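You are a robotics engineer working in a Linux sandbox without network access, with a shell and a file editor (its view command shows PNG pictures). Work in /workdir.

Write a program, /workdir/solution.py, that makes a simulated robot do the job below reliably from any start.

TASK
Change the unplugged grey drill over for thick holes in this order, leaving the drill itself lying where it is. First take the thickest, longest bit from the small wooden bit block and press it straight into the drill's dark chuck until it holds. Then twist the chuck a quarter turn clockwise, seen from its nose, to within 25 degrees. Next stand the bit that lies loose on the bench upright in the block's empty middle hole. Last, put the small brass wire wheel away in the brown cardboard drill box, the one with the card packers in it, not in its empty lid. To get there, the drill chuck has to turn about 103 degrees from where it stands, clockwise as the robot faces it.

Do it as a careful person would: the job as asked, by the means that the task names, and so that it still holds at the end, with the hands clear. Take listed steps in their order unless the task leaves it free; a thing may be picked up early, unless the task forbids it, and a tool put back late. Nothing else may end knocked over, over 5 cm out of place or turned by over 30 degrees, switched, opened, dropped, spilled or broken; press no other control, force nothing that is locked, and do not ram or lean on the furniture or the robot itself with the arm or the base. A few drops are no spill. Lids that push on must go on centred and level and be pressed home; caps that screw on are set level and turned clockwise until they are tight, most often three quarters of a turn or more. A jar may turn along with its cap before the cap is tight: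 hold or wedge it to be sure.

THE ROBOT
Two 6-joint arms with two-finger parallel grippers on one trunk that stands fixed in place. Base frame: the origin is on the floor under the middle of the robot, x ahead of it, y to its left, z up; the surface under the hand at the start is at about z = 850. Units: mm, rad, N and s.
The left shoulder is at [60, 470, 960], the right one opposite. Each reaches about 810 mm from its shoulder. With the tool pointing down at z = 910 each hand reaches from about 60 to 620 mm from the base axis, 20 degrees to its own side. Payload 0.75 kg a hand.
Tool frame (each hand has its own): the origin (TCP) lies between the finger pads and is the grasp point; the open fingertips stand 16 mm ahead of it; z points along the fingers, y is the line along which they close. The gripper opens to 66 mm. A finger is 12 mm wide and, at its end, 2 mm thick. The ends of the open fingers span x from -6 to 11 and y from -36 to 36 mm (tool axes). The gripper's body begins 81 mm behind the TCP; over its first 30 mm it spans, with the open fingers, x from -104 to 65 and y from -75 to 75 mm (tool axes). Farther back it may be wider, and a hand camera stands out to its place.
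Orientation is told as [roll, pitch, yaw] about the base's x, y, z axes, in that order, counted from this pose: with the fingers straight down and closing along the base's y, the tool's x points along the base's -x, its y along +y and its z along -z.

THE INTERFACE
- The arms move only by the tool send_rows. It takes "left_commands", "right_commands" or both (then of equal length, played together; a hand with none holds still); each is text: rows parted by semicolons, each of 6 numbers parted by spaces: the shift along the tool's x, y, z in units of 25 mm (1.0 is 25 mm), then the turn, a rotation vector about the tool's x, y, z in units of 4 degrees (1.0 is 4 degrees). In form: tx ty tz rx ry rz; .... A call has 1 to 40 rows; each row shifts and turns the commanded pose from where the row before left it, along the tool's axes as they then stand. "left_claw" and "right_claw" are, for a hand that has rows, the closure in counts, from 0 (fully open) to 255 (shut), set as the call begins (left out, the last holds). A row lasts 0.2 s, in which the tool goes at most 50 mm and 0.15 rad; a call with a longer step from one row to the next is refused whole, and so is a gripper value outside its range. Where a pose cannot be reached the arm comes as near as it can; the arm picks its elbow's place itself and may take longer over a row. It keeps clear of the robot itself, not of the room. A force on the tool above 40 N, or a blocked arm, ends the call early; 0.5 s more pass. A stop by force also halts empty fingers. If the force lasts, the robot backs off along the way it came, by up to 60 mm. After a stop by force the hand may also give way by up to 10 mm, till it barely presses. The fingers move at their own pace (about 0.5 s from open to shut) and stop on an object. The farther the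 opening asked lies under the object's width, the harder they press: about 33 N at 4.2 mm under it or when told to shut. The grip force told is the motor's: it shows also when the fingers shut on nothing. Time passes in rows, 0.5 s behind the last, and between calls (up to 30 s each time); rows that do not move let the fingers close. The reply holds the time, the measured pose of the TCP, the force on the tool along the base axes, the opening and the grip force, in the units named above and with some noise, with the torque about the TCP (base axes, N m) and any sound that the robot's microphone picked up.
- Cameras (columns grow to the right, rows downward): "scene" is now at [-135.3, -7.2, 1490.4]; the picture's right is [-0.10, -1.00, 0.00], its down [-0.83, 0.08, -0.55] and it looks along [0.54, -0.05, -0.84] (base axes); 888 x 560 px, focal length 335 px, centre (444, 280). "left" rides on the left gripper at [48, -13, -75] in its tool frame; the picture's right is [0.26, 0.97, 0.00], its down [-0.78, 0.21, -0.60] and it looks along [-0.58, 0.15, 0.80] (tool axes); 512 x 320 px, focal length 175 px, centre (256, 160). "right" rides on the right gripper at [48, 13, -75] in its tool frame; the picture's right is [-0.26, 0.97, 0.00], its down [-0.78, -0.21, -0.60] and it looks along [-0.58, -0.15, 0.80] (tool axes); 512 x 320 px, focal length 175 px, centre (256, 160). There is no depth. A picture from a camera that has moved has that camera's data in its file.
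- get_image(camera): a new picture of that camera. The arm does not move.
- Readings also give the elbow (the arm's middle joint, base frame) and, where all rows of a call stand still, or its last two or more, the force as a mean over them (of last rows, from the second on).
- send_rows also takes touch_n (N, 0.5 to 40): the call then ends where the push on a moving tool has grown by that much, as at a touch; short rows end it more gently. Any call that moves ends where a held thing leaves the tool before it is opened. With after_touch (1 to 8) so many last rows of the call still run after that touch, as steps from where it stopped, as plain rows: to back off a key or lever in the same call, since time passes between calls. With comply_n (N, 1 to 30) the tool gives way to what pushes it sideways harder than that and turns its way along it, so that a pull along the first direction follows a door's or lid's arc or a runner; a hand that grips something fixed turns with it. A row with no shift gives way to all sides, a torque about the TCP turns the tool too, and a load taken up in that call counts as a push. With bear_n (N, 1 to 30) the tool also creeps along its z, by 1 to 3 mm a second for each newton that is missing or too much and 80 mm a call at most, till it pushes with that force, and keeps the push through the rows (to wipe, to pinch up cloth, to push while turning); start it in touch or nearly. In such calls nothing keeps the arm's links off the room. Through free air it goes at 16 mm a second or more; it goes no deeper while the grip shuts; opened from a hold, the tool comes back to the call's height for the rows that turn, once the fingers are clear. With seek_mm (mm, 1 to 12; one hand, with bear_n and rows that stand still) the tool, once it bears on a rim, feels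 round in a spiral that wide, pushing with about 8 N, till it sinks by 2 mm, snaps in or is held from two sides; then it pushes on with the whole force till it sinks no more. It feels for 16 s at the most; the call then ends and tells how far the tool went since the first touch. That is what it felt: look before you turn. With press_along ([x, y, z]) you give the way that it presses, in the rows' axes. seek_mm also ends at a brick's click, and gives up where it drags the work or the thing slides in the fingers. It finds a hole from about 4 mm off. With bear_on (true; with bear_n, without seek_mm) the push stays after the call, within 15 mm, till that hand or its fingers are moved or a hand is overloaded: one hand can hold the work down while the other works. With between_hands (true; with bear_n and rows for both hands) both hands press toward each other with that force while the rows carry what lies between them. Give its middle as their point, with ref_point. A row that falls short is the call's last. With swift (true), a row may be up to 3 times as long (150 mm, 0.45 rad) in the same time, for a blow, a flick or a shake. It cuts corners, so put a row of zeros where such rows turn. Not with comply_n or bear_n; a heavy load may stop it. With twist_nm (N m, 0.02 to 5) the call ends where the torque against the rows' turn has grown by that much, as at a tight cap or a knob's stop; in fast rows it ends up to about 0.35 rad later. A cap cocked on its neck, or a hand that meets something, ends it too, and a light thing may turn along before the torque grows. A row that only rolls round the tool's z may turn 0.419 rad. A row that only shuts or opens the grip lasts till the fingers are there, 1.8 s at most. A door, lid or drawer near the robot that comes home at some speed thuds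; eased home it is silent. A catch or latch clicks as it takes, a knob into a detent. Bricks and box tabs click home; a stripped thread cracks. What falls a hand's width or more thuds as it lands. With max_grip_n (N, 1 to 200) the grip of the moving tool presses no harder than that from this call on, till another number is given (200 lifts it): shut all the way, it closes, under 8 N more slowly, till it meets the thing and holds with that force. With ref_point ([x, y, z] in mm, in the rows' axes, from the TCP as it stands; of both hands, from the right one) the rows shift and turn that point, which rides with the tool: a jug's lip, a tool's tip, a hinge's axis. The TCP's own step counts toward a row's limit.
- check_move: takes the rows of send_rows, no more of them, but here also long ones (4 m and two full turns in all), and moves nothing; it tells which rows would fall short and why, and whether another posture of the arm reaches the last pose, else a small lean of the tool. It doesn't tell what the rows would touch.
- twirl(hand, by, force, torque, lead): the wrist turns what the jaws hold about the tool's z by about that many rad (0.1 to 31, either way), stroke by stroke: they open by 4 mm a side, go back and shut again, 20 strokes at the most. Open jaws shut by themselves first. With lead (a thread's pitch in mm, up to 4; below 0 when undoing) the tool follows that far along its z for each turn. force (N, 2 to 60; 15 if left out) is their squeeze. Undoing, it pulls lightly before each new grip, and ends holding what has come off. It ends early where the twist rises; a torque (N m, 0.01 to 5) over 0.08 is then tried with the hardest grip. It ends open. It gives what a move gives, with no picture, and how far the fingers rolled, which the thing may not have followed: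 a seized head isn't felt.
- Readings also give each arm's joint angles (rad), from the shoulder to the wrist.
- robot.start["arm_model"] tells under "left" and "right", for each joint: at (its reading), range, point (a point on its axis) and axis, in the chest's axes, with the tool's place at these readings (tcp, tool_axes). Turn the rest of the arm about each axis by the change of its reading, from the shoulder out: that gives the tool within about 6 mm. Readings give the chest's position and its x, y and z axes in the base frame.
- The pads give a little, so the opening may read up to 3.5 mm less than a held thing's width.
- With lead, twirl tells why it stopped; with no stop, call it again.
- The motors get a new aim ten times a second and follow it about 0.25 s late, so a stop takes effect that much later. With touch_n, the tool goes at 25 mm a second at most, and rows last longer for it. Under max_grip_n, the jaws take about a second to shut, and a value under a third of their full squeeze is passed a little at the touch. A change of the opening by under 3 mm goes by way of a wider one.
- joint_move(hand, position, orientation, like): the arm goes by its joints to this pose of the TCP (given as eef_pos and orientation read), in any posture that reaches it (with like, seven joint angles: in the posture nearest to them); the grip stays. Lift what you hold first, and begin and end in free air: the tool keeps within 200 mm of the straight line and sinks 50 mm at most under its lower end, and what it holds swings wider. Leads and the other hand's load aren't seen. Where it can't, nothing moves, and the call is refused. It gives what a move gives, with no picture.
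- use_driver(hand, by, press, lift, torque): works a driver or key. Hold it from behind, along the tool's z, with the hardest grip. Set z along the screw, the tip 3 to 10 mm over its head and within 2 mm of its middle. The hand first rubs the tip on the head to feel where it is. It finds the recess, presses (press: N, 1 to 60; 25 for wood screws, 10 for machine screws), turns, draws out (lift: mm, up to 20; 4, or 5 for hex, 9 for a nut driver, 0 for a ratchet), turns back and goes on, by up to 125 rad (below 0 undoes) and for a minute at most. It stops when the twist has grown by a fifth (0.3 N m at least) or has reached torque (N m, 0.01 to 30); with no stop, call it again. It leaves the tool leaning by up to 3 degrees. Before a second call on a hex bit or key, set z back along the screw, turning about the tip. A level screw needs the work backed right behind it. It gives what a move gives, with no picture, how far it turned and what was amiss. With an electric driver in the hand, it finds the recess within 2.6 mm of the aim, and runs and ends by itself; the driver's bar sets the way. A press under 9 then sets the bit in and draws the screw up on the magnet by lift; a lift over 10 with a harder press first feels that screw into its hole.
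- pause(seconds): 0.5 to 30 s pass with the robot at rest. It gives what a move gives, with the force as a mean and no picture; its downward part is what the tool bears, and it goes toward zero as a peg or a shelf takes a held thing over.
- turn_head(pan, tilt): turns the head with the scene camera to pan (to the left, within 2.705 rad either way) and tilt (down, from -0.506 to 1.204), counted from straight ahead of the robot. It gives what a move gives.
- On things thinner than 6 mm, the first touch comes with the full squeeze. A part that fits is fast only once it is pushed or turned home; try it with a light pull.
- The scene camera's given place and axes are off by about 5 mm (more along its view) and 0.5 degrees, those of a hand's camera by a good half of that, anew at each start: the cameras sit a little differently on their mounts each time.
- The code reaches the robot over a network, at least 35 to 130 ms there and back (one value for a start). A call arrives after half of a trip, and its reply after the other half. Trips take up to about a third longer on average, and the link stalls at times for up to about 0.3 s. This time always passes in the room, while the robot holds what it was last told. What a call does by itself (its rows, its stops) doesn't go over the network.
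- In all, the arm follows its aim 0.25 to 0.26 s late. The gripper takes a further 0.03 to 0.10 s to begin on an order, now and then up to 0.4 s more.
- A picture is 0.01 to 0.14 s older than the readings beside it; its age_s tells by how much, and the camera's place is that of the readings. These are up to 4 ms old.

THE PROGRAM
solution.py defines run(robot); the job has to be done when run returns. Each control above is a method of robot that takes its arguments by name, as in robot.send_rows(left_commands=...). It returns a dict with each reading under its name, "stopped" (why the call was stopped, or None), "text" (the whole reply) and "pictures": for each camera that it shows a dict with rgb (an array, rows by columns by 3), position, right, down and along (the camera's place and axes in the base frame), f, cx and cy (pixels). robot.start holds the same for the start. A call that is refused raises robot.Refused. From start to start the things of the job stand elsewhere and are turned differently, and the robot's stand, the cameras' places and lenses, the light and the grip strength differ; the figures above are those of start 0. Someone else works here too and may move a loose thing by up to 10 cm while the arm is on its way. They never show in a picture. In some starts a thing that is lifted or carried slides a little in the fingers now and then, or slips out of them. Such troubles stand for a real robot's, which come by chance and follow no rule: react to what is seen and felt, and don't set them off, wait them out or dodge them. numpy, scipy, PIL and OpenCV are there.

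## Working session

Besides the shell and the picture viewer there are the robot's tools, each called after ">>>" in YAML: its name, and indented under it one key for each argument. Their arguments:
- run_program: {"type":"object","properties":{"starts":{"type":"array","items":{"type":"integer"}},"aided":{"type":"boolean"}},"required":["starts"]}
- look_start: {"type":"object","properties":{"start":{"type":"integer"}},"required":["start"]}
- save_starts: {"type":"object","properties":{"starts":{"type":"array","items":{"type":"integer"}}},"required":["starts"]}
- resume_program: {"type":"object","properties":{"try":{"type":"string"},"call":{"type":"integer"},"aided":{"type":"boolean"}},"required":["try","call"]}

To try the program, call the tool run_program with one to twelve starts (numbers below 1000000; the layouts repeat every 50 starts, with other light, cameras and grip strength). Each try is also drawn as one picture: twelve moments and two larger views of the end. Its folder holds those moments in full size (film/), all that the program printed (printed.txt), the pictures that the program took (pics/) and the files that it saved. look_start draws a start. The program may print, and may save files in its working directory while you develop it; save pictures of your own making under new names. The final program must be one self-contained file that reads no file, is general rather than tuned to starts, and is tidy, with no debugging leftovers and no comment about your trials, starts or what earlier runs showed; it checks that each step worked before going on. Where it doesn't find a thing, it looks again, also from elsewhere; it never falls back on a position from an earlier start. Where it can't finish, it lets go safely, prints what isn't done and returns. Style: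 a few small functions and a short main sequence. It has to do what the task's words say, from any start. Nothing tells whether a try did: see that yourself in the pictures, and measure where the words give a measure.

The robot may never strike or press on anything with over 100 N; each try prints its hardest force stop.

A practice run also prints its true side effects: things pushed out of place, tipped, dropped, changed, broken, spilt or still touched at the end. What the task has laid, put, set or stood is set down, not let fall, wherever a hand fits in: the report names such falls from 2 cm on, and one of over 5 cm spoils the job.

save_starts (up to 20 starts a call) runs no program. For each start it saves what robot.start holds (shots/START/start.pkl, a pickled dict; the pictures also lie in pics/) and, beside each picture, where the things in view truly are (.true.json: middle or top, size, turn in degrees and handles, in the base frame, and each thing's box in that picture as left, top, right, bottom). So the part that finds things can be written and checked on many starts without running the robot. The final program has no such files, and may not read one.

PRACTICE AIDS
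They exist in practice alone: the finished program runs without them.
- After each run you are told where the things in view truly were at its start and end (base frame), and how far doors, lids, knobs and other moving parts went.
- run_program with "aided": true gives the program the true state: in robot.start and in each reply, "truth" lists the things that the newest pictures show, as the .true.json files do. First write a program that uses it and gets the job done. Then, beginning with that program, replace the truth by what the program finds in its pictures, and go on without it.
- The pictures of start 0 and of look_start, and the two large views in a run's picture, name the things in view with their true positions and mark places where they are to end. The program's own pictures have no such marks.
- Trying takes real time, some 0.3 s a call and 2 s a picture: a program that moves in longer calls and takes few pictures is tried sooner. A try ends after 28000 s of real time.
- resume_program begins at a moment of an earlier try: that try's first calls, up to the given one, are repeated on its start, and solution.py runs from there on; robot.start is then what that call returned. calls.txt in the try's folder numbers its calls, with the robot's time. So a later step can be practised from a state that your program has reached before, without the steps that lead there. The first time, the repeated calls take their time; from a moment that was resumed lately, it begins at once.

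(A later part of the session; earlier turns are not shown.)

>>> run_program:
  starts: [0,4,6,16,18,26,35,45]
  aided: true

```text
start 0: the program ran to its end; ended at 66 s after 34 calls; force stops 0; side effects: none; picture: runs/012_start0/film.png
truly, at the start (base frame, mm): drill chuck nose middle [355.0, -66.0, 874.0], turned 92.0 degrees; drill chuck middle [374.0, -73.0, 877.0], turned to 12.8 degrees (shut 0.0, open 360.0); medium drill bit middle [316.0, -280.0, 853.0], turned -90.0 degrees; bit block slot top [476.0, -374.0, 857.0], turned -50.0 degrees; wire wheel middle [391.0, 198.0, 874.0], turned 69.0 degrees; cardboard drill box top [619.0, 210.0, 853.0], turned -85.0 degrees; thin drill bit middle [449.0, -342.0, 899.0], turned -50.0 degrees; thick drill bit middle [503.0, -406.0, 911.0], turned -50.0 degrees; drill bit block middle [476.0, -374.0, 865.0], turned -50.0 degrees; electric drill middle [485.0, -79.0, 892.0], turned -21.0 degrees; drill trigger middle [518.0, -78.0, 896.0], slid to -0.0 (shut 0.0, open 7.0); drill plug middle [567.0, -214.0, 872.0], turned -102.0 degrees; grey drill cord middle [547.0, -80.0, 911.0]; wood chip middle [543.0, -495.0, 852.0], turned -120.0 degrees; cardboard drill box middle [619.0, 210.0, 887.0], turned -85.0 degrees; cartridge fuse middle [384.0, -620.0, 857.0], turned -80.0 degrees
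truly, at the end (base frame, mm): drill chuck nose middle [355.0, -66.0, 874.0], turned 92.0 degrees; drill chuck middle [374.0, -73.0, 877.0], turned to 12.8 degrees (shut 0.0, open 360.0); medium drill bit middle [316.0, -280.0, 853.0], turned -90.0 degrees; bit block slot top [476.0, -374.0, 857.0], turned -50.0 degrees; wire wheel middle [391.0, 198.0, 874.0], turned 69.0 degrees; cardboard drill box top [619.0, 210.0, 853.0], turned -85.0 degrees; thin drill bit middle [449.0, -342.0, 899.0], turned -50.0 degrees; thick drill bit middle [503.0, -406.0, 911.0], turned -50.0 degrees; cartridge fuse middle [384.0, -620.0, 857.0], turned -80.0 degrees; drill bit block middle [476.0, -374.0, 865.0], turned -50.0 degrees; timber batten middle [300.0, 720.0, 870.0], turned -88.0 degrees; cartridge fuse middle [384.0, -695.0, 857.0], turned -105.0 degrees; wood chip middle [543.0, -495.0, 852.0], turned -120.0 degrees; cardboard box lid middle [598.0, 465.0, 926.0], turned -85.0 degrees; marked pine block middle [490.0, 700.0, 867.0], turned -86.0 degrees; gate battery middle [495.0, -740.0, 897.0], turned -87.0 degrees
truly, parts that move: drill chuck turns from 0 (shut) to 360 (open) degrees: 12.8 at the start, 12.8 to 12.8 on the way, 12.8 at the end; drill trigger slides from 0 (shut) to 7 (open) mm: -0 at the start, -0 to -0 on the way, -0 at the end; blue charger black clamp lever turns from 0 (shut) to 28 (open) degrees: -0 at the start, -0 to -0 on the way, -0 at the end

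start 4: the program ran to its end; ended at 68 s after 34 calls; force stops 0; side effects: none; picture: runs/012_start4/film.png
truly, at the start (base frame, mm): drill chuck nose middle [417.0, -20.0, 883.0], turned 90.0 degrees; drill chuck middle [437.0, -21.0, 883.0], turned to 1.1 degrees (shut 0.0, open 360.0); medium drill bit middle [366.0, -230.0, 853.0], turned -90.0 degrees; bit block slot top [519.0, -146.0, 857.0], turned 27.0 degrees; wire wheel middle [395.0, 93.0, 874.0], turned 5.0 degrees; cardboard drill box top [669.0, 260.0, 853.0], turned -85.0 degrees; thin drill bit middle [482.0, -165.0, 899.0], turned 27.0 degrees; thick drill bit middle [556.0, -127.0, 911.0], turned 27.0 degrees; drill bit block middle [519.0, -146.0, 865.0], turned 27.0 degrees; electric drill middle [544.0, 13.0, 877.0], turned 0.0 degrees; drill trigger middle [575.0, 26.0, 874.0], slid to -0.0 (shut 0.0, open 7.0); grey drill cord middle [586.0, -212.0, 894.0]; drill plug middle [634.0, -150.0, 871.0], turned -89.0 degrees
truly, at the end (base frame, mm): drill chuck nose middle [417.0, -20.0, 883.0], turned 90.0 degrees; drill chuck middle [437.0, -21.0, 883.0], turned to 1.1 degrees (shut 0.0, open 360.0); medium drill bit middle [366.0, -230.0, 853.0], turned -90.0 degrees; bit block slot top [519.0, -146.0, 857.0], turned 27.0 degrees; wire wheel middle [395.0, 93.0, 874.0], turned 5.0 degrees; cardboard drill box top [669.0, 260.0, 853.0], turned -85.0 degrees; cartridge fuse middle [434.0, -570.0, 857.0], turned -80.0 degrees; cartridge fuse middle [434.0, -645.0, 857.0], turned -105.0 degrees; timber batten middle [350.0, 770.0, 870.0], turned -88.0 degrees; thin drill bit middle [482.0, -165.0, 899.0], turned 27.0 degrees; wood chip middle [593.0, -445.0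, 852.0], turned -120.0 degrees; gate battery middle [545.0, -690.0, 897.0], turned -87.0 degrees
truly, parts that move: drill chuck turns from 0 (shut) to 360 (open) degrees: 1.1 at the start, 1.1 to 1.1 on the way, 1.1 at the end; drill trigger slides from 0 (shut) to 7 (open) mm: -0 at the start, -0 to -0 on the way, -0 at the end; inner bench outlet switch turns from 0 (shut) to 48 (open) degrees: 0 at the start, 0 to 0 on the way, 0 at the end; blue charger black clamp lever turns from 0 (shut) to 28 (open) degrees: -0 at the start, -0 to -0 on the way, -0 at the end

start 6: the program ran to its end; ended at 66 s after 34 calls; force stops 0; side effects: none; picture: runs/012_start6/film.png
truly, at the start (base frame, mm): drill chuck nose middle [367.0, -20.0, 883.0], turned 90.0 degrees; drill chuck middle [387.0, -21.0, 883.0], turned to 1.0 degrees (shut 0.0, open 360.0); medium drill bit middle [316.0, -230.0, 853.0], turned -90.0 degrees; bit block slot top [459.0, -128.0, 857.0], turned -178.0 degrees; wire wheel middle [402.0, 235.0, 874.0], turned 61.0 degrees; cardboard drill box top [619.0, 260.0, 853.0], turned -85.0 degrees; thick drill bit middle [417.0, -130.0, 911.0], turned -178.0 degrees; drill bit block middle [459.0, -128.0, 865.0], turned -178.0 degrees; thin drill bit middle [501.0, -126.0, 899.0], turned -178.0 degrees; electric drill middle [494.0, 13.0, 877.0], turned 0.0 degrees; grey drill cord middle [535.0, -193.0, 893.0]; drill trigger middle [525.0, 26.0, 874.0], slid to -0.0 (shut 0.0, open 7.0); drill plug middle [584.0, -150.0, 871.0], turned -90.0 degrees
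truly, at the end (base frame, mm): drill chuck nose middle [367.0, -20.0, 883.0], turned 90.0 degrees; drill chuck middle [387.0, -21.0, 883.0], turned to 1.0 degrees (shut 0.0, open 360.0); medium drill bit middle [316.0, -230.0, 853.0], turned -90.0 degrees; wire wheel middle [402.0, 235.0, 874.0], turned 61.0 degrees; cardboard drill box top [619.0, 260.0, 853.0], turned -85.0 degrees; cartridge fuse middle [384.0, -570.0, 857.0], turned -80.0 degrees; cartridge fuse middle [384.0, -645.0, 857.0], turned -105.0 degrees; wood chip middle [543.0, -445.0, 852.0], turned -120.0 degrees; gate battery middle [495.0, -690.0, 897.0], turned -87.0 degrees; timber batten middle [300.0, 770.0, 870.0], turned -88.0 degrees; thick drill bit middle [417.0, -130.0, 911.0], turned -178.0 degrees; cardboard box lid middle [598.0, 515.0, 926.0], turned -85.0 degrees; inner bench outlet switch middle [625.0, -645.0, 1033.0], turned to 0.0 degrees (shut 0.0, open 48.0); grey drill cord middle [535.0, -193.0, 893.0]
truly, parts that move: drill chuck turns from 0 (shut) to 360 (open) degrees: 1 at the start, 1 to 1 on the way, 1 at the end; drill trigger slides from 0 (shut) to 7 (open) mm: -0 at the start, -0 to -0 on the way, -0 at the end; inner bench outlet switch turns from 0 (shut) to 48 (open) degrees: 0 at the start, 0 to 0 on the way, 0 at the end; multimeter dial turns from 0 (shut) to 180 (open) degrees: 0 at the start, 0 to 0 on the way, 0 at the end; blue charger black clamp lever turns from 0 (shut) to 28 (open) degrees: -0 at the start, -0 to -0 on the way, -0 at the end

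start 16: the program ran to its end; ended at 67 s after 34 calls; force stops 0; side effects: none; picture: runs/012_start16/film.png
truly, at the start (base frame, mm): drill chuck nose middle [352.0, 26.0, 875.0], turned 95.0 degrees; drill chuck middle [371.0, 20.0, 877.0], turned to 12.9 degrees (shut 0.0, open 360.0); medium drill bit middle [316.0, -180.0, 853.0], turned -90.0 degrees; bit block slot top [462.0, -95.0, 857.0], turned -178.0 degrees; wire wheel middle [256.0, 264.0, 874.0], turned 15.0 degrees; cardboard drill box top [619.0, 310.0, 853.0], turned -85.0 degrees; thick drill bit middle [420.0, -97.0, 911.0], turned -179.0 degrees; drill bit block middle [462.0, -95.0, 865.0], turned -178.0 degrees; thin drill bit middle [503.0, -94.0, 899.0], turned -154.0 degrees; electric drill middle [482.0, 22.0, 892.0], turned -17.0 degrees; drill trigger middle [515.0, 25.0, 896.0], slid to -0.0 (shut 0.0, open 7.0); grey drill cord middle [545.0, 25.0, 911.0]; drill plug middle [584.0, -109.0, 872.0], turned -96.0 degrees
truly, at the end (base frame, mm): drill chuck nose middle [352.0, 26.0, 875.0], turned 95.0 degrees; drill chuck middle [371.0, 20.0, 877.0], turned to 12.9 degrees (shut 0.0, open 360.0); medium drill bit middle [316.0, -180.0, 853.0], turned -90.0 degrees; bit block slot top [462.0, -95.0, 857.0], turned -178.0 degrees; wire wheel middle [256.0, 264.0, 874.0], turned 15.0 degrees; cardboard drill box top [619.0, 310.0, 853.0], turned -85.0 degrees; cartridge fuse middle [384.0, -520.0, 857.0], turned -80.0 degrees; cartridge fuse middle [384.0, -595.0, 857.0], turned -105.0 degrees; gate battery middle [495.0, -640.0, 897.0], turned -87.0 degrees; wood chip middle [543.0, -395.0, 852.0], turned -120.0 degrees; inner bench outlet switch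 middle [625.0, -595.0, 1033.0], turned to 0.0 degrees (shut 0.0, open 48.0); cardboard box lid middle [598.0, 565.0, 926.0], turned -85.0 degrees; timber batten middle [300.0, 820.0, 870.0], turned -88.0 degrees; thick drill bit middle [420.0, -97.0, 911.0], turned -179.0 degrees
truly, parts that move: drill chuck turns from 0 (shut) to 360 (open) degrees: 12.9 at the start, 12.9 to 12.9 on the way, 12.9 at the end; drill trigger slides from 0 (shut) to 7 (open) mm: -0 at the start, -0 to -0 on the way, -0 at the end; inner bench outlet switch turns from 0 (shut) to 48 (open) degrees: 0 at the start, 0 to 0 on the way, 0 at the end; blue charger black clamp lever turns from 0 (shut) to 28 (open) degrees: -0 at the start, -0 to -0 on the way, -0 at the end; blue charger red clamp lever turns from 0 (shut) to 28 (open) degrees: -0 at the start, -0 to -0 on the way, -0 at the end

start 18: the program ran to its end; ended at 65 s after 34 calls; force stops 0; side effects: none; picture: runs/012_start18/film.png
truly, at the start (base frame, mm): drill chuck nose middle [367.0, 31.0, 883.0], turned 89.0 degrees; drill chuck middle [387.0, 31.0, 883.0], turned to 1.0 degrees (shut 0.0, open 360.0); medium drill bit middle [316.0, -180.0, 853.0], turned -90.0 degrees; bit block slot top [414.0, -76.0, 857.0], turned 13.0 degrees; wire wheel middle [257.0, 243.0, 874.0], turned -141.0 degrees; cardboard drill box top [619.0, 310.0, 853.0], turned -85.0 degrees; thin drill bit middle [373.0, -85.0, 899.0], turned 13.0 degrees; thick drill bit middle [455.0, -67.0, 911.0], turned 13.0 degrees; drill bit block middle [414.0, -76.0, 865.0], turned 13.0 degrees; electric drill middle [494.0, 64.0, 877.0], turned -1.0 degrees; drill trigger middle [525.0, 76.0, 874.0], slid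 to -0.0 (shut 0.0, open 7.0); grey drill cord middle [535.0, -152.0, 893.0]; drill plug middle [584.0, -100.0, 871.0], turned -90.0 degrees; cardboard drill box middle [619.0, 310.0, 887.0], turned -85.0 degrees
truly, at the end (base frame, mm): drill chuck nose middle [367.0, 31.0, 883.0], turned 89.0 degrees; drill chuck middle [387.0, 31.0, 883.0], turned to 1.0 degrees (shut 0.0, open 360.0); medium drill bit middle [316.0, -180.0, 853.0], turned -90.0 degrees; bit block slot top [414.0, -76.0, 857.0], turned 13.0 degrees; wire wheel middle [257.0, 243.0, 874.0], turned -141.0 degrees; cardboard drill box top [619.0, 310.0, 853.0], turned -85.0 degrees; cartridge fuse middle [384.0, -520.0, 857.0], turned -80.0 degrees; cartridge fuse middle [384.0, -595.0, 857.0], turned -105.0 degrees; gate battery middle [495.0, -640.0, 897.0], turned -87.0 degrees; wood chip middle [543.0, -395.0, 852.0], turned -120.0 degrees; inner bench outlet switch middle [625.0, -595.0, 1033.0], turned to 0.0 degrees (shut 0.0, open 48.0); cardboard box lid middle [598.0, 565.0, 926.0], turned -85.0 degrees; thin drill bit middle [373.0, -85.0, 899.0], turned 13.0 degrees; timber batten middle [300.0, 820.0, 870.0], turned -88.0 degrees; outer bench outlet switch middle [625.0, -695.0, 1033.0], turned to 0.0 degrees (shut 0.0, open 48.0)
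truly, parts that move: drill chuck turns from 0 (shut) to 360 (open) degrees: 1 at the start, 1 to 1 on the way, 1 at the end; drill trigger slides from 0 (shut) to 7 (open) mm: -0 at the start, -0 to -0 on the way, -0 at the end; inner bench outlet switch turns from 0 (shut) to 48 (open) degrees: 0 at the start, 0 to 0 on the way, 0 at the end; multimeter dial turns from 0 (shut) to 180 (open) degrees: 0 at the start, 0 to 0 on the way, 0 at the end; blue charger black clamp lever turns from 0 (shut) to 28 (open) degrees: -0 at the start, -0 to -0 on the way, -0 at the end; blue charger red clamp lever turns from 0 (shut) to 28 (open) degrees: -0 at the start, -0 to -0 on the way, -0 at the end; outer bench outlet switch turns from 0 (shut) to 48 (open) degrees: 0 at the start, 0 to 0 on the way, 0 at the end

start 26: the program ran to its end; ended at 66 s after 34 calls; force stops 0; side effects: none; picture: runs/012_start26/film.png
truly, at the start (base frame, mm): drill chuck nose middle [367.0, 29.0, 883.0], turned 90.0 degrees; drill chuck middle [388.0, 29.0, 883.0], turned to 1.0 degrees (shut 0.0, open 360.0); medium drill bit middle [316.0, -180.0, 853.0], turned -90.0 degrees; bit block slot top [348.0, -92.0, 857.0], turned -165.0 degrees; wire wheel middle [393.0, 212.0, 874.0], turned -96.0 degrees; cardboard drill box top [619.0, 310.0, 853.0], turned -85.0 degrees; thick drill bit middle [307.0, -103.0, 911.0], turned -165.0 degrees; thin drill bit middle [389.0, -81.0, 899.0], turned -165.0 degrees; drill bit block middle [348.0, -92.0, 865.0], turned -165.0 degrees; electric drill middle [494.0, 63.0, 877.0], turned 0.0 degrees; drill trigger middle [525.0, 75.0, 874.0], slid to -0.0 (shut 0.0, open 7.0); grey drill cord middle [534.0,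 -148.0, 892.0]; drill plug middle [584.0, -100.0, 871.0], turned -90.0 degrees; cardboard drill box middle [619.0, 310.0, 887.0], turned -85.0 degrees
truly, at the end (base frame, mm): drill chuck nose middle [367.0, 29.0, 883.0], turned 90.0 degrees; drill chuck middle [388.0, 29.0, 883.0], turned to 1.0 degrees (shut 0.0, open 360.0); medium drill bit middle [316.0, -180.0, 853.0], turned -90.0 degrees; bit block slot top [348.0, -92.0, 857.0], turned -165.0 degrees; wire wheel middle [393.0, 212.0, 874.0], turned -96.0 degrees; cardboard drill box top [619.0, 310.0, 853.0], turned -85.0 degrees; cartridge fuse middle [384.0, -520.0, 857.0], turned -80.0 degrees; cartridge fuse middle [384.0, -595.0, 857.0], turned -105.0 degrees; gate battery middle [495.0, -640.0, 897.0], turned -87.0 degrees; wood chip middle [543.0, -395.0, 852.0], turned -120.0 degrees; thick drill bit middle [307.0, -103.0, 911.0], turned -165.0 degrees; inner bench outlet switch middle [625.0, -595.0, 1033.0], turned to 0.0 degrees (shut 0.0, open 48.0); cardboard box lid middle [598.0, 565.0, 926.0], turned -85.0 degrees; timber batten middle [300.0, 820.0, 870.0], turned -88.0 degrees; drill bit block middle [348.0, -92.0, 865.0], turned -165.0 degrees; thin drill bit middle [389.0, -81.0, 899.0], turned -165.0 degrees
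truly, parts that move: drill chuck turns from 0 (shut) to 360 (open) degrees: 1 at the start, 1 to 1 on the way, 1 at the end; drill trigger slides from 0 (shut) to 7 (open) mm: -0 at the start, -0 to -0 on the way, -0 at the end; inner bench outlet switch turns from 0 (shut) to 48 (open) degrees: 0 at the start, 0 to 0 on the way, 0 at the end; multimeter dial turns from 0 (shut) to 180 (open) degrees: 0 at the start, 0 to 0 on the way, 0 at the end; blue charger black clamp lever turns from 0 (shut) to 28 (open) degrees: -0 at the start, -0 to -0 on the way, -0 at the end; blue charger red clamp lever turns from 0 (shut) to 28 (open) degrees: -0 at the start, -0 to -0 on the way, -0 at the end

start 35: the program ran to its end; ended at 66 s after 34 calls; force stops 0; side effects: none; picture: runs/012_start35/film.png
truly, at the start (base frame, mm): drill chuck nose middle [367.0, 30.0, 883.0], turned 90.0 degrees; drill chuck middle [387.0, 30.0, 883.0], turned to 1.1 degrees (shut 0.0, open 360.0); medium drill bit middle [316.0, -180.0, 853.0], turned -90.0 degrees; bit block slot top [392.0, -222.0, 857.0], turned -179.0 degrees; wire wheel middle [303.0, 125.0, 874.0], turned -180.0 degrees; cardboard drill box top [619.0, 310.0, 853.0], turned -85.0 degrees; thick drill bit middle [350.0, -223.0, 911.0], turned -179.0 degrees; thin drill bit middle [434.0, -221.0, 899.0], turned -179.0 degrees; drill bit block middle [392.0, -222.0, 865.0], turned -179.0 degrees; electric drill middle [494.0, 64.0, 877.0], turned 0.0 degrees; drill trigger middle [525.0, 76.0, 874.0], slid to -0.0 (shut 0.0, open 7.0); grey drill cord middle [538.0, -167.0, 898.0]; drill plug middle [584.0, -100.0, 871.0], turned -89.0 degrees
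truly, at the end (base frame, mm): drill chuck nose middle [367.0, 30.0, 883.0], turned 90.0 degrees; drill chuck middle [387.0, 30.0, 883.0], turned to 1.1 degrees (shut 0.0, open 360.0); medium drill bit middle [316.0, -180.0, 853.0], turned -90.0 degrees; bit block slot top [392.0, -222.0, 857.0], turned -179.0 degrees; wire wheel middle [303.0, 125.0, 874.0], turned -180.0 degrees; cardboard drill box top [619.0, 310.0, 853.0], turned -85.0 degrees; cartridge fuse middle [384.0, -520.0, 857.0], turned -80.0 degrees; cartridge fuse middle [384.0, -595.0, 857.0], turned -105.0 degrees; thick drill bit middle [350.0, -223.0, 911.0], turned -179.0 degrees; thin drill bit middle [434.0, -221.0, 899.0], turned -179.0 degrees; drill bit block middle [392.0, -222.0, 865.0], turned -179.0 degrees; gate battery middle [495.0, -640.0, 897.0], turned -87.0 degrees; wood chip middle [543.0, -395.0, 852.0], turned -120.0 degrees; inner bench outlet switch middle [625.0, -595.0, 1033.0], turned to 0.0 degrees (shut 0.0, open 48.0); cardboard box lid middle [598.0, 565.0, 926.0], turned -85.0 degrees; timber batten middle [300.0, 820.0, 870.0], turned -88.0 degrees
truly, parts that move: drill chuck turns from 0 (shut) to 360 (open) degrees: 1.1 at the start, 1.1 to 1.1 on the way, 1.1 at the end; drill trigger slides from 0 (shut) to 7 (open) mm: -0 at the start, -0 to -0 on the way, -0 at the end; inner bench outlet switch turns from 0 (shut) to 48 (open) degrees: 0 at the start, 0 to 0 on the way, 0 at the end; blue charger black clamp lever turns from 0 (shut) to 28 (open) degrees: -0 at the start, -0 to -0 on the way, -0 at the end

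start 45: the program ran to its end; ended at 64 s after 34 calls; force stops 0; side effects: none; picture: runs/012_start45/film.png
truly, at the start (base frame, mm): drill chuck nose middle [355.0, -66.0, 874.0], turned 92.0 degrees; drill chuck middle [374.0, -73.0, 877.0], turned to 12.8 degrees (shut 0.0, open 360.0); medium drill bit middle [316.0, -280.0, 853.0], turned -90.0 degrees; bit block slot top [450.0, -285.0, 857.0], turned -1.0 degrees; wire wheel middle [270.0, 2.0, 874.0], turned -11.0 degrees; cardboard drill box top [619.0, 210.0, 853.0], turned -85.0 degrees; thin drill bit middle [408.0, -284.0, 899.0], turned -1.0 degrees; thick drill bit middle [492.0, -286.0, 911.0], turned -1.0 degrees; drill bit block middle [450.0, -285.0, 865.0], turned -1.0 degrees; drill plug middle [567.0, -214.0, 872.0], turned -102.0 degrees; wood chip middle [543.0, -495.0, 852.0], turned -120.0 degrees; electric drill middle [485.0, -79.0, 892.0], turned -21.0 degrees; drill trigger middle [518.0, -78.0, 896.0], slid to -0.0 (shut 0.0, open 7.0); grey drill cord middle [547.0, -80.0, 911.0]; cartridge fuse middle [384.0, -620.0, 857.0], turned -80.0 degrees; blue charger plug middle [644.0, -458.0, 868.0], turned 159.0 degrees
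truly, at the end (base frame, mm): drill chuck nose middle [355.0, -66.0, 874.0], turned 92.0 degrees; drill chuck middle [374.0, -73.0, 877.0], turned to 12.8 degrees (shut 0.0, open 360.0); medium drill bit middle [316.0, -280.0, 853.0], turned -90.0 degrees; bit block slot top [450.0, -285.0, 857.0], turned -1.0 degrees; wire wheel middle [270.0, 2.0, 874.0], turned -11.0 degrees; cardboard drill box top [619.0, 210.0, 853.0], turned -85.0 degrees; thin drill bit middle [408.0, -284.0, 899.0], turned -1.0 degrees; cartridge fuse middle [384.0, -620.0, 857.0], turned -80.0 degrees; thick drill bit middle [492.0, -286.0, 911.0], turned -1.0 degrees; drill bit block middle [450.0, -285.0, 865.0], turned -1.0 degrees; timber batten middle [300.0, 720.0, 870.0], turned -88.0 degrees; cartridge fuse middle [384.0, -695.0, 857.0], turned -105.0 degrees; wood chip middle [543.0, -495.0, 852.0], turned -120.0 degrees; cardboard box lid middle [598.0, 465.0, 926.0], turned -85.0 degrees; marked pine block middle [490.0, 700.0, 867.0], turned -86.0 degrees; gate battery middle [495.0, -740.0, 897.0], turned -87.0 degrees
truly, parts that move: drill chuck turns from 0 (shut) to 360 (open) degrees: 12.8 at the start, 12.8 to 12.8 on the way, 12.8 at the end; drill trigger slides from 0 (shut) to 7 (open) mm: -0 at the start, -0 to -0 on the way, -0 at the end; blue charger black clamp lever turns from 0 (shut) to 28 (open) degrees: -0 at the start, -0 to -0 on the way, -0 at the end
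```

```bash
cd /workdir; grep -h unreach runs/012*/out.txt | sort | uniq -c | head; cat runs/012_start0/out.txt | head -5
```

```text
1 left [ 330.  400. 1075.] [-0.81  0.54  3.47] 140 1.2
2 left [ 460.  380. 1075.] [ 0.31 -0.37 -3.16] 103 1.9
3 left [ 480.  230. 1075.] [-1.18  0.82 -2.03] 122 1.7
4 left [ 390.   80. 1075.] [0.09 3.72 4.53] 100 1.3
5 left [ 290.  200. 1075.] [-0.37  1.34  2.91] 144 1.9
```

```bash
cd /workdir && ls -la . src lib exp tools && cat src/00_head.py src/10_arm.py
```

```text
.:
total 68
drwxr-xr-x 12 agent agent  4096 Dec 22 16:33 .
drwxr-xr-x 22 root  root   4096 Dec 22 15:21 ..
drwxr-xr-x  2 agent agent  4096 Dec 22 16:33 __pycache__
drwxr-xr-x  2 agent agent  4096 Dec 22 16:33 exp
drwxr-xr-x  3 agent agent  4096 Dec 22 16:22 lib
drwxr-xr-x  2 agent agent  4096 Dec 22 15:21 pics
drwxr-xr-x 19 agent agent  4096 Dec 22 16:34 runs
drwxr-xr-x 52 agent agent  4096 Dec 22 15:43 shots
-rw-r--r--  1 agent agent 14494 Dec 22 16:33 solution.py
drwxr-xr-x  2 agent agent  4096 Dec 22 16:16 src
drwxr-xr-x  3 agent agent  4096 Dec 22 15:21 start0
drwxr-xr-x  2 agent agent  4096 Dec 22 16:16 tools
drwxr-xr-x  2 agent agent  4096 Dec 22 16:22 view

exp:
total 24
drwxr-xr-x  2 agent agent 4096 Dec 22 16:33 .
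drwxr-xr-x 12 agent agent 4096 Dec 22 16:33 ..
-rw-r--r--  1 agent agent 2633 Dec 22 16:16 e1.py
-rw-r--r--  1 agent agent 1242 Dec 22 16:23 e2.py
-rw-r--r--  1 agent agent 1805 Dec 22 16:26 e3.py
-rw-r--r--  1 agent agent 1031 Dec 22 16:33 e4.py

lib:
total 44
drwxr-xr-x  3 agent agent  4096 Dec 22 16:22 .
drwxr-xr-x 12 agent agent  4096 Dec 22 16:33 ..
drwxr-xr-x  2 agent agent  4096 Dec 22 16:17 __pycache__
-rw-r--r--  1 agent agent 13463 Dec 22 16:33 core.py
-rw-r--r--  1 agent agent  1659 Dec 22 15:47 dev0.py
-rw-r--r--  1 agent agent  1637 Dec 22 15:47 kin.py
-rw-r--r--  1 agent agent  2545 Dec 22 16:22 off.py
-rw-r--r--  1 agent agent  1236 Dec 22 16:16 rec.py

src:
total 28
drwxr-xr-x  2 agent agent 4096 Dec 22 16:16 .
drwxr-xr-x 12 agent agent 4096 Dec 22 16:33 ..
-rw-r--r--  1 agent agent 2172 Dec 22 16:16 00_head.py
-rw-r--r--  1 agent agent 5370 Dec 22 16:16 10_arm.py
-rw-r--r--  1 agent agent 5921 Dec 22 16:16 20_view.py

tools:
total 44
drwxr-xr-x  2 agent agent 4096 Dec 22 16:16 .
drwxr-xr-x 12 agent agent 4096 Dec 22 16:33 ..
-rw-r--r--  1 agent agent 3930 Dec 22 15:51 ba0.py
-rwxr-xr-x  1 agent agent  168 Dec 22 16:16 build.sh
-rw-r--r--  1 agent agent 2063 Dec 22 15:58 fit0.py
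-rw-r--r--  1 agent agent 2303 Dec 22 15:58 fit1.py
-rw-r--r--  1 agent agent  448 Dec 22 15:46 grid.py
-rw-r--r--  1 agent agent  487 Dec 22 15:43 mont.py
-rw-r--r--  1 agent agent  708 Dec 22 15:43 summ.py
-rw-r--r--  1 agent agent  839 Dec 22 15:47 t1.py
-rw-r--r--  1 agent agent  965 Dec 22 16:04 t2.py
"""Change the drill over: thick bit into the chuck, twist the chuck, loose bit
into the block, wire wheel into the box.

The arms' readings are off by degrees, so the program first calibrates both arms
and all cameras against the grain of the bench. Everything is then measured by
fitting outlines of the known parts to the calibrated pictures.
"""
import cv2
import numpy as np
from scipy import ndimage
from scipy.optimize import least_squares
from scipy.spatial.transform import Rotation

X, Y, Z = np.eye(3)
DEG = np.pi / 180
BENCH = 850.0
AREA_CORNER, AREA_SIZE = np.array([120.0, -640.0]), (720, 1280)


class Trouble(Exception):
    """A step did not go as planned."""


# ---------------------------------------------------------------- geometry

def norm(v):
    return np.linalg.norm(v, axis=-1)


def unit(v):
    return np.asarray(v) / norm(v)[..., None]


def turn(axis, angle=1.0):
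    return Rotation.from_rotvec(np.multiply.outer(angle, axis)).as_matrix()


def rotvec(matrix):
    return Rotation.from_matrix(matrix[..., :3, :3]).as_rotvec()


def heading(azimuth, elevation=0.0):
    return turn(Z, azimuth) @ turn(Y, -elevation) @ X


def pose(axes, origin):
    result = np.zeros(np.shape(axes)[:-2] + (4, 4))
    result[..., :3, :3], result[..., :3, 3], result[..., 3, 3] = axes, origin, 1
    return result


def apply(frame, points):
    return np.asarray(points) @ frame[:3, :3].T + frame[:3, 3]


def shifted(frame, shift):
    return pose(frame[:3, :3], frame[:3, 3] + shift)


def about(point, rotation):
    return pose(rotation, point - rotation @ point)


def axes_from(z, x):
    """Right-handed axes with this z and with x as near to the given one as can be."""
    y = unit(np.cross(z, x))
    return np.column_stack([np.cross(y, unit(z)), y, unit(z)])


def straight(start, end, step=20.0):
    """Poses along the straight way from start (left out) to end."""
    shift, spin = end[:3, 3] - start[:3, 3], rotvec(end @ np.linalg.inv(start))
    count = int(max(norm(shift), 200 * norm(spin)) / step) + 1
    share = np.arange(1, count + 1) / count
    return pose(turn(spin, share) @ start[:3, :3], start[:3, 3] + np.outer(share, shift))


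# -------------------------------------------------------------------- arms

class Arm:
    """One arm. Poses are true ones; joint angles are those that the motors read."""

    FINGERS_DOWN = np.diag([-1.0, 1.0, -1.0])

    def __init__(self, robot, name):
        self.robot, self.name = robot, name
        model = robot.start["arm_model"][name]
        chest = np.round(robot.start["chest position"])
        joints = np.array(model["point"])[[1, 3, 5]] + chest
        tool = pose(proper(np.transpose(model["tool_axes"])), model["tcp"] + chest)
        self.shoulder = joints[0]
        self.links = norm(np.diff([*joints, tool[:3, 3]], axis=0))
        self.mount = np.linalg.inv(tool) @ camera_pose(robot.start["pictures"][name])
        self.errors = np.zeros(18)  # of the base (6), the joints' zeros (6), the camera (6)
        self.q = self.read_joints(tool)
        self.aim = self.q.copy()
        real = [0, 1, 3, 4, 5, 6]
        self.limits = np.array(model["range"])[real]
        self.limits[1:3] += (self.q - np.array(model["at"])[real])[1:3, None]
        self.limits[[2, 4], 0] = 0.3
        self.width = robot.start[name + "_width"]

    def read_chain(self, q):
        """Elbow, wrist and tool pose as the readings have them."""
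        upper = turn(Z, q[..., 0]) @ turn(Y, q[..., 1])
        fore = upper @ turn(Y, q[..., 2])
        hand = fore @ turn(Z, q[..., 3]) @ turn(Y, q[..., 4]) @ turn(Z, q[..., 5])
        elbow = self.shoulder + self.links[0] * upper[..., 2]
        wrist = elbow + self.links[1] * fore[..., 2]
        return elbow, wrist, pose(hand, wrist + self.links[2] * hand[..., 2])

    def read_joints(self, tool):
        upper, fore, hand = self.links
        w = tool[..., :3, 3] - hand * tool[..., :3, 2] - self.shoulder
        waist = np.arctan2(w[..., 1], w[..., 0])
        elbow = np.arccos(np.clip((norm(w) ** 2 - upper ** 2 - fore ** 2) / (2 * upper * fore), -1, 1))
        lean = (np.arctan2(norm(w[..., :2]), w[..., 2])
                - np.arctan2(fore * np.sin(elbow), upper + fore * np.cos(elbow)))
        m = turn(Y, -lean - elbow) @ turn(Z, -waist) @ tool[..., :3, :3]
        return np.stack([waist, lean, elbow, np.arctan2(m[..., 1, 2], m[..., 0, 2]),
                         np.arccos(np.clip(m[..., 2, 2], -1, 1)),
                         np.arctan2(m[..., 2, 1], -m[..., 2, 0])], axis=-1)

    def base(self):
        return shifted(about(self.shoulder, turn(self.errors[3:6])), self.errors[:3])

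    def tool(self, q=None):
        return self.base() @ self.read_chain((self.q if q is None else q) + self.errors[6:12])[2]

    def joints(self, tool):
        return self.read_joints(np.linalg.inv(self.base()) @ tool) - self.errors[6:12]

    def eye(self):
        """The camera's pose in the tool frame."""
        return self.mount @ pose(turn(self.errors[15:18]), self.errors[12:15])

    def slack(self, q):
        """How far the joints are from the ends of their useful range."""
        return np.minimum(q - self.limits[:, 0], self.limits[:, 1] - q).min(axis=-1)

    def lag(self, q, way):
        """How far the aim must lead joints that move this way (-1 to 1), for friction and weight."""
        reach = norm((self.read_chain(q)[1] - self.shoulder)[..., :2])
        lead = way * np.array([0.002, 0.017, 0.006, 0.003, 0.004, 0.003])
        lead[..., 1] -= 0.009 + (reach - 400) * 6e-5
        return lead

    def note(self, reply):
        axes = Rotation.from_euler("xyz", reply[self.name + "_orientation"]).as_matrix()
        self.q = self.read_joints(pose(axes @ self.FINGERS_DOWN, reply[self.name + "_eef_pos"]))
        self.width = reply[self.name + "_width"]
        return reply

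    def send(self, aims, **options):
        """Plays joint aims, one to a row."""
        for first in range(0, len(aims), 40):
            part = aims[first:first + 40]
            tools = self.read_chain(np.array([self.aim, *part]))[2]
            steps = np.linalg.inv(tools[:-1]) @ tools[1:]
            rows = np.hstack([steps[:, :3, 3] / 25, rotvec(steps) / (4 * DEG)])
            text = ";".join(" ".join(f"{v:.6f}" for v in row) for row in rows)
            reply = self.note(self.robot.send_rows(**{self.name + "_commands": text}, **options))
            self.aim = np.array(part[-1])
            if reply["stopped"]:
                self.aim = self.q.copy()
                break
        return reply

    def follow(self, path, **options):
        """Follows joint angles, leading each joint by its friction."""
        way = np.clip(np.diff([self.q, *path], axis=0) / 0.001, -1, 1)
        aims = path + self.lag(path, way)
        return self.send([*aims, aims[-1]], **options)

    def swing(self, q):
        """Goes to these joint angles, all joints together."""
        fine = self.tool(np.linspace(self.q, q, 101))
        steps = np.linalg.inv(fine[:-1]) @ fine[1:]
        count = int(100 * max(norm(steps[:, :3, 3]).max() / 28, norm(rotvec(steps)).max() / 0.1)) + 1
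        return self.follow(np.linspace(self.q, q, count + 1)[1:])

    def move(self, goal, step=20.0, **options):
        return self.follow(self.joints(straight(self.tool(), goal, step)), **options)

    def grip(self, opening, **options):
        counts = int(round(255 * (1 - opening / 66)))
        self.send([self.aim] * 3, **{self.name + "_claw": counts}, **options)
        return self.width
```

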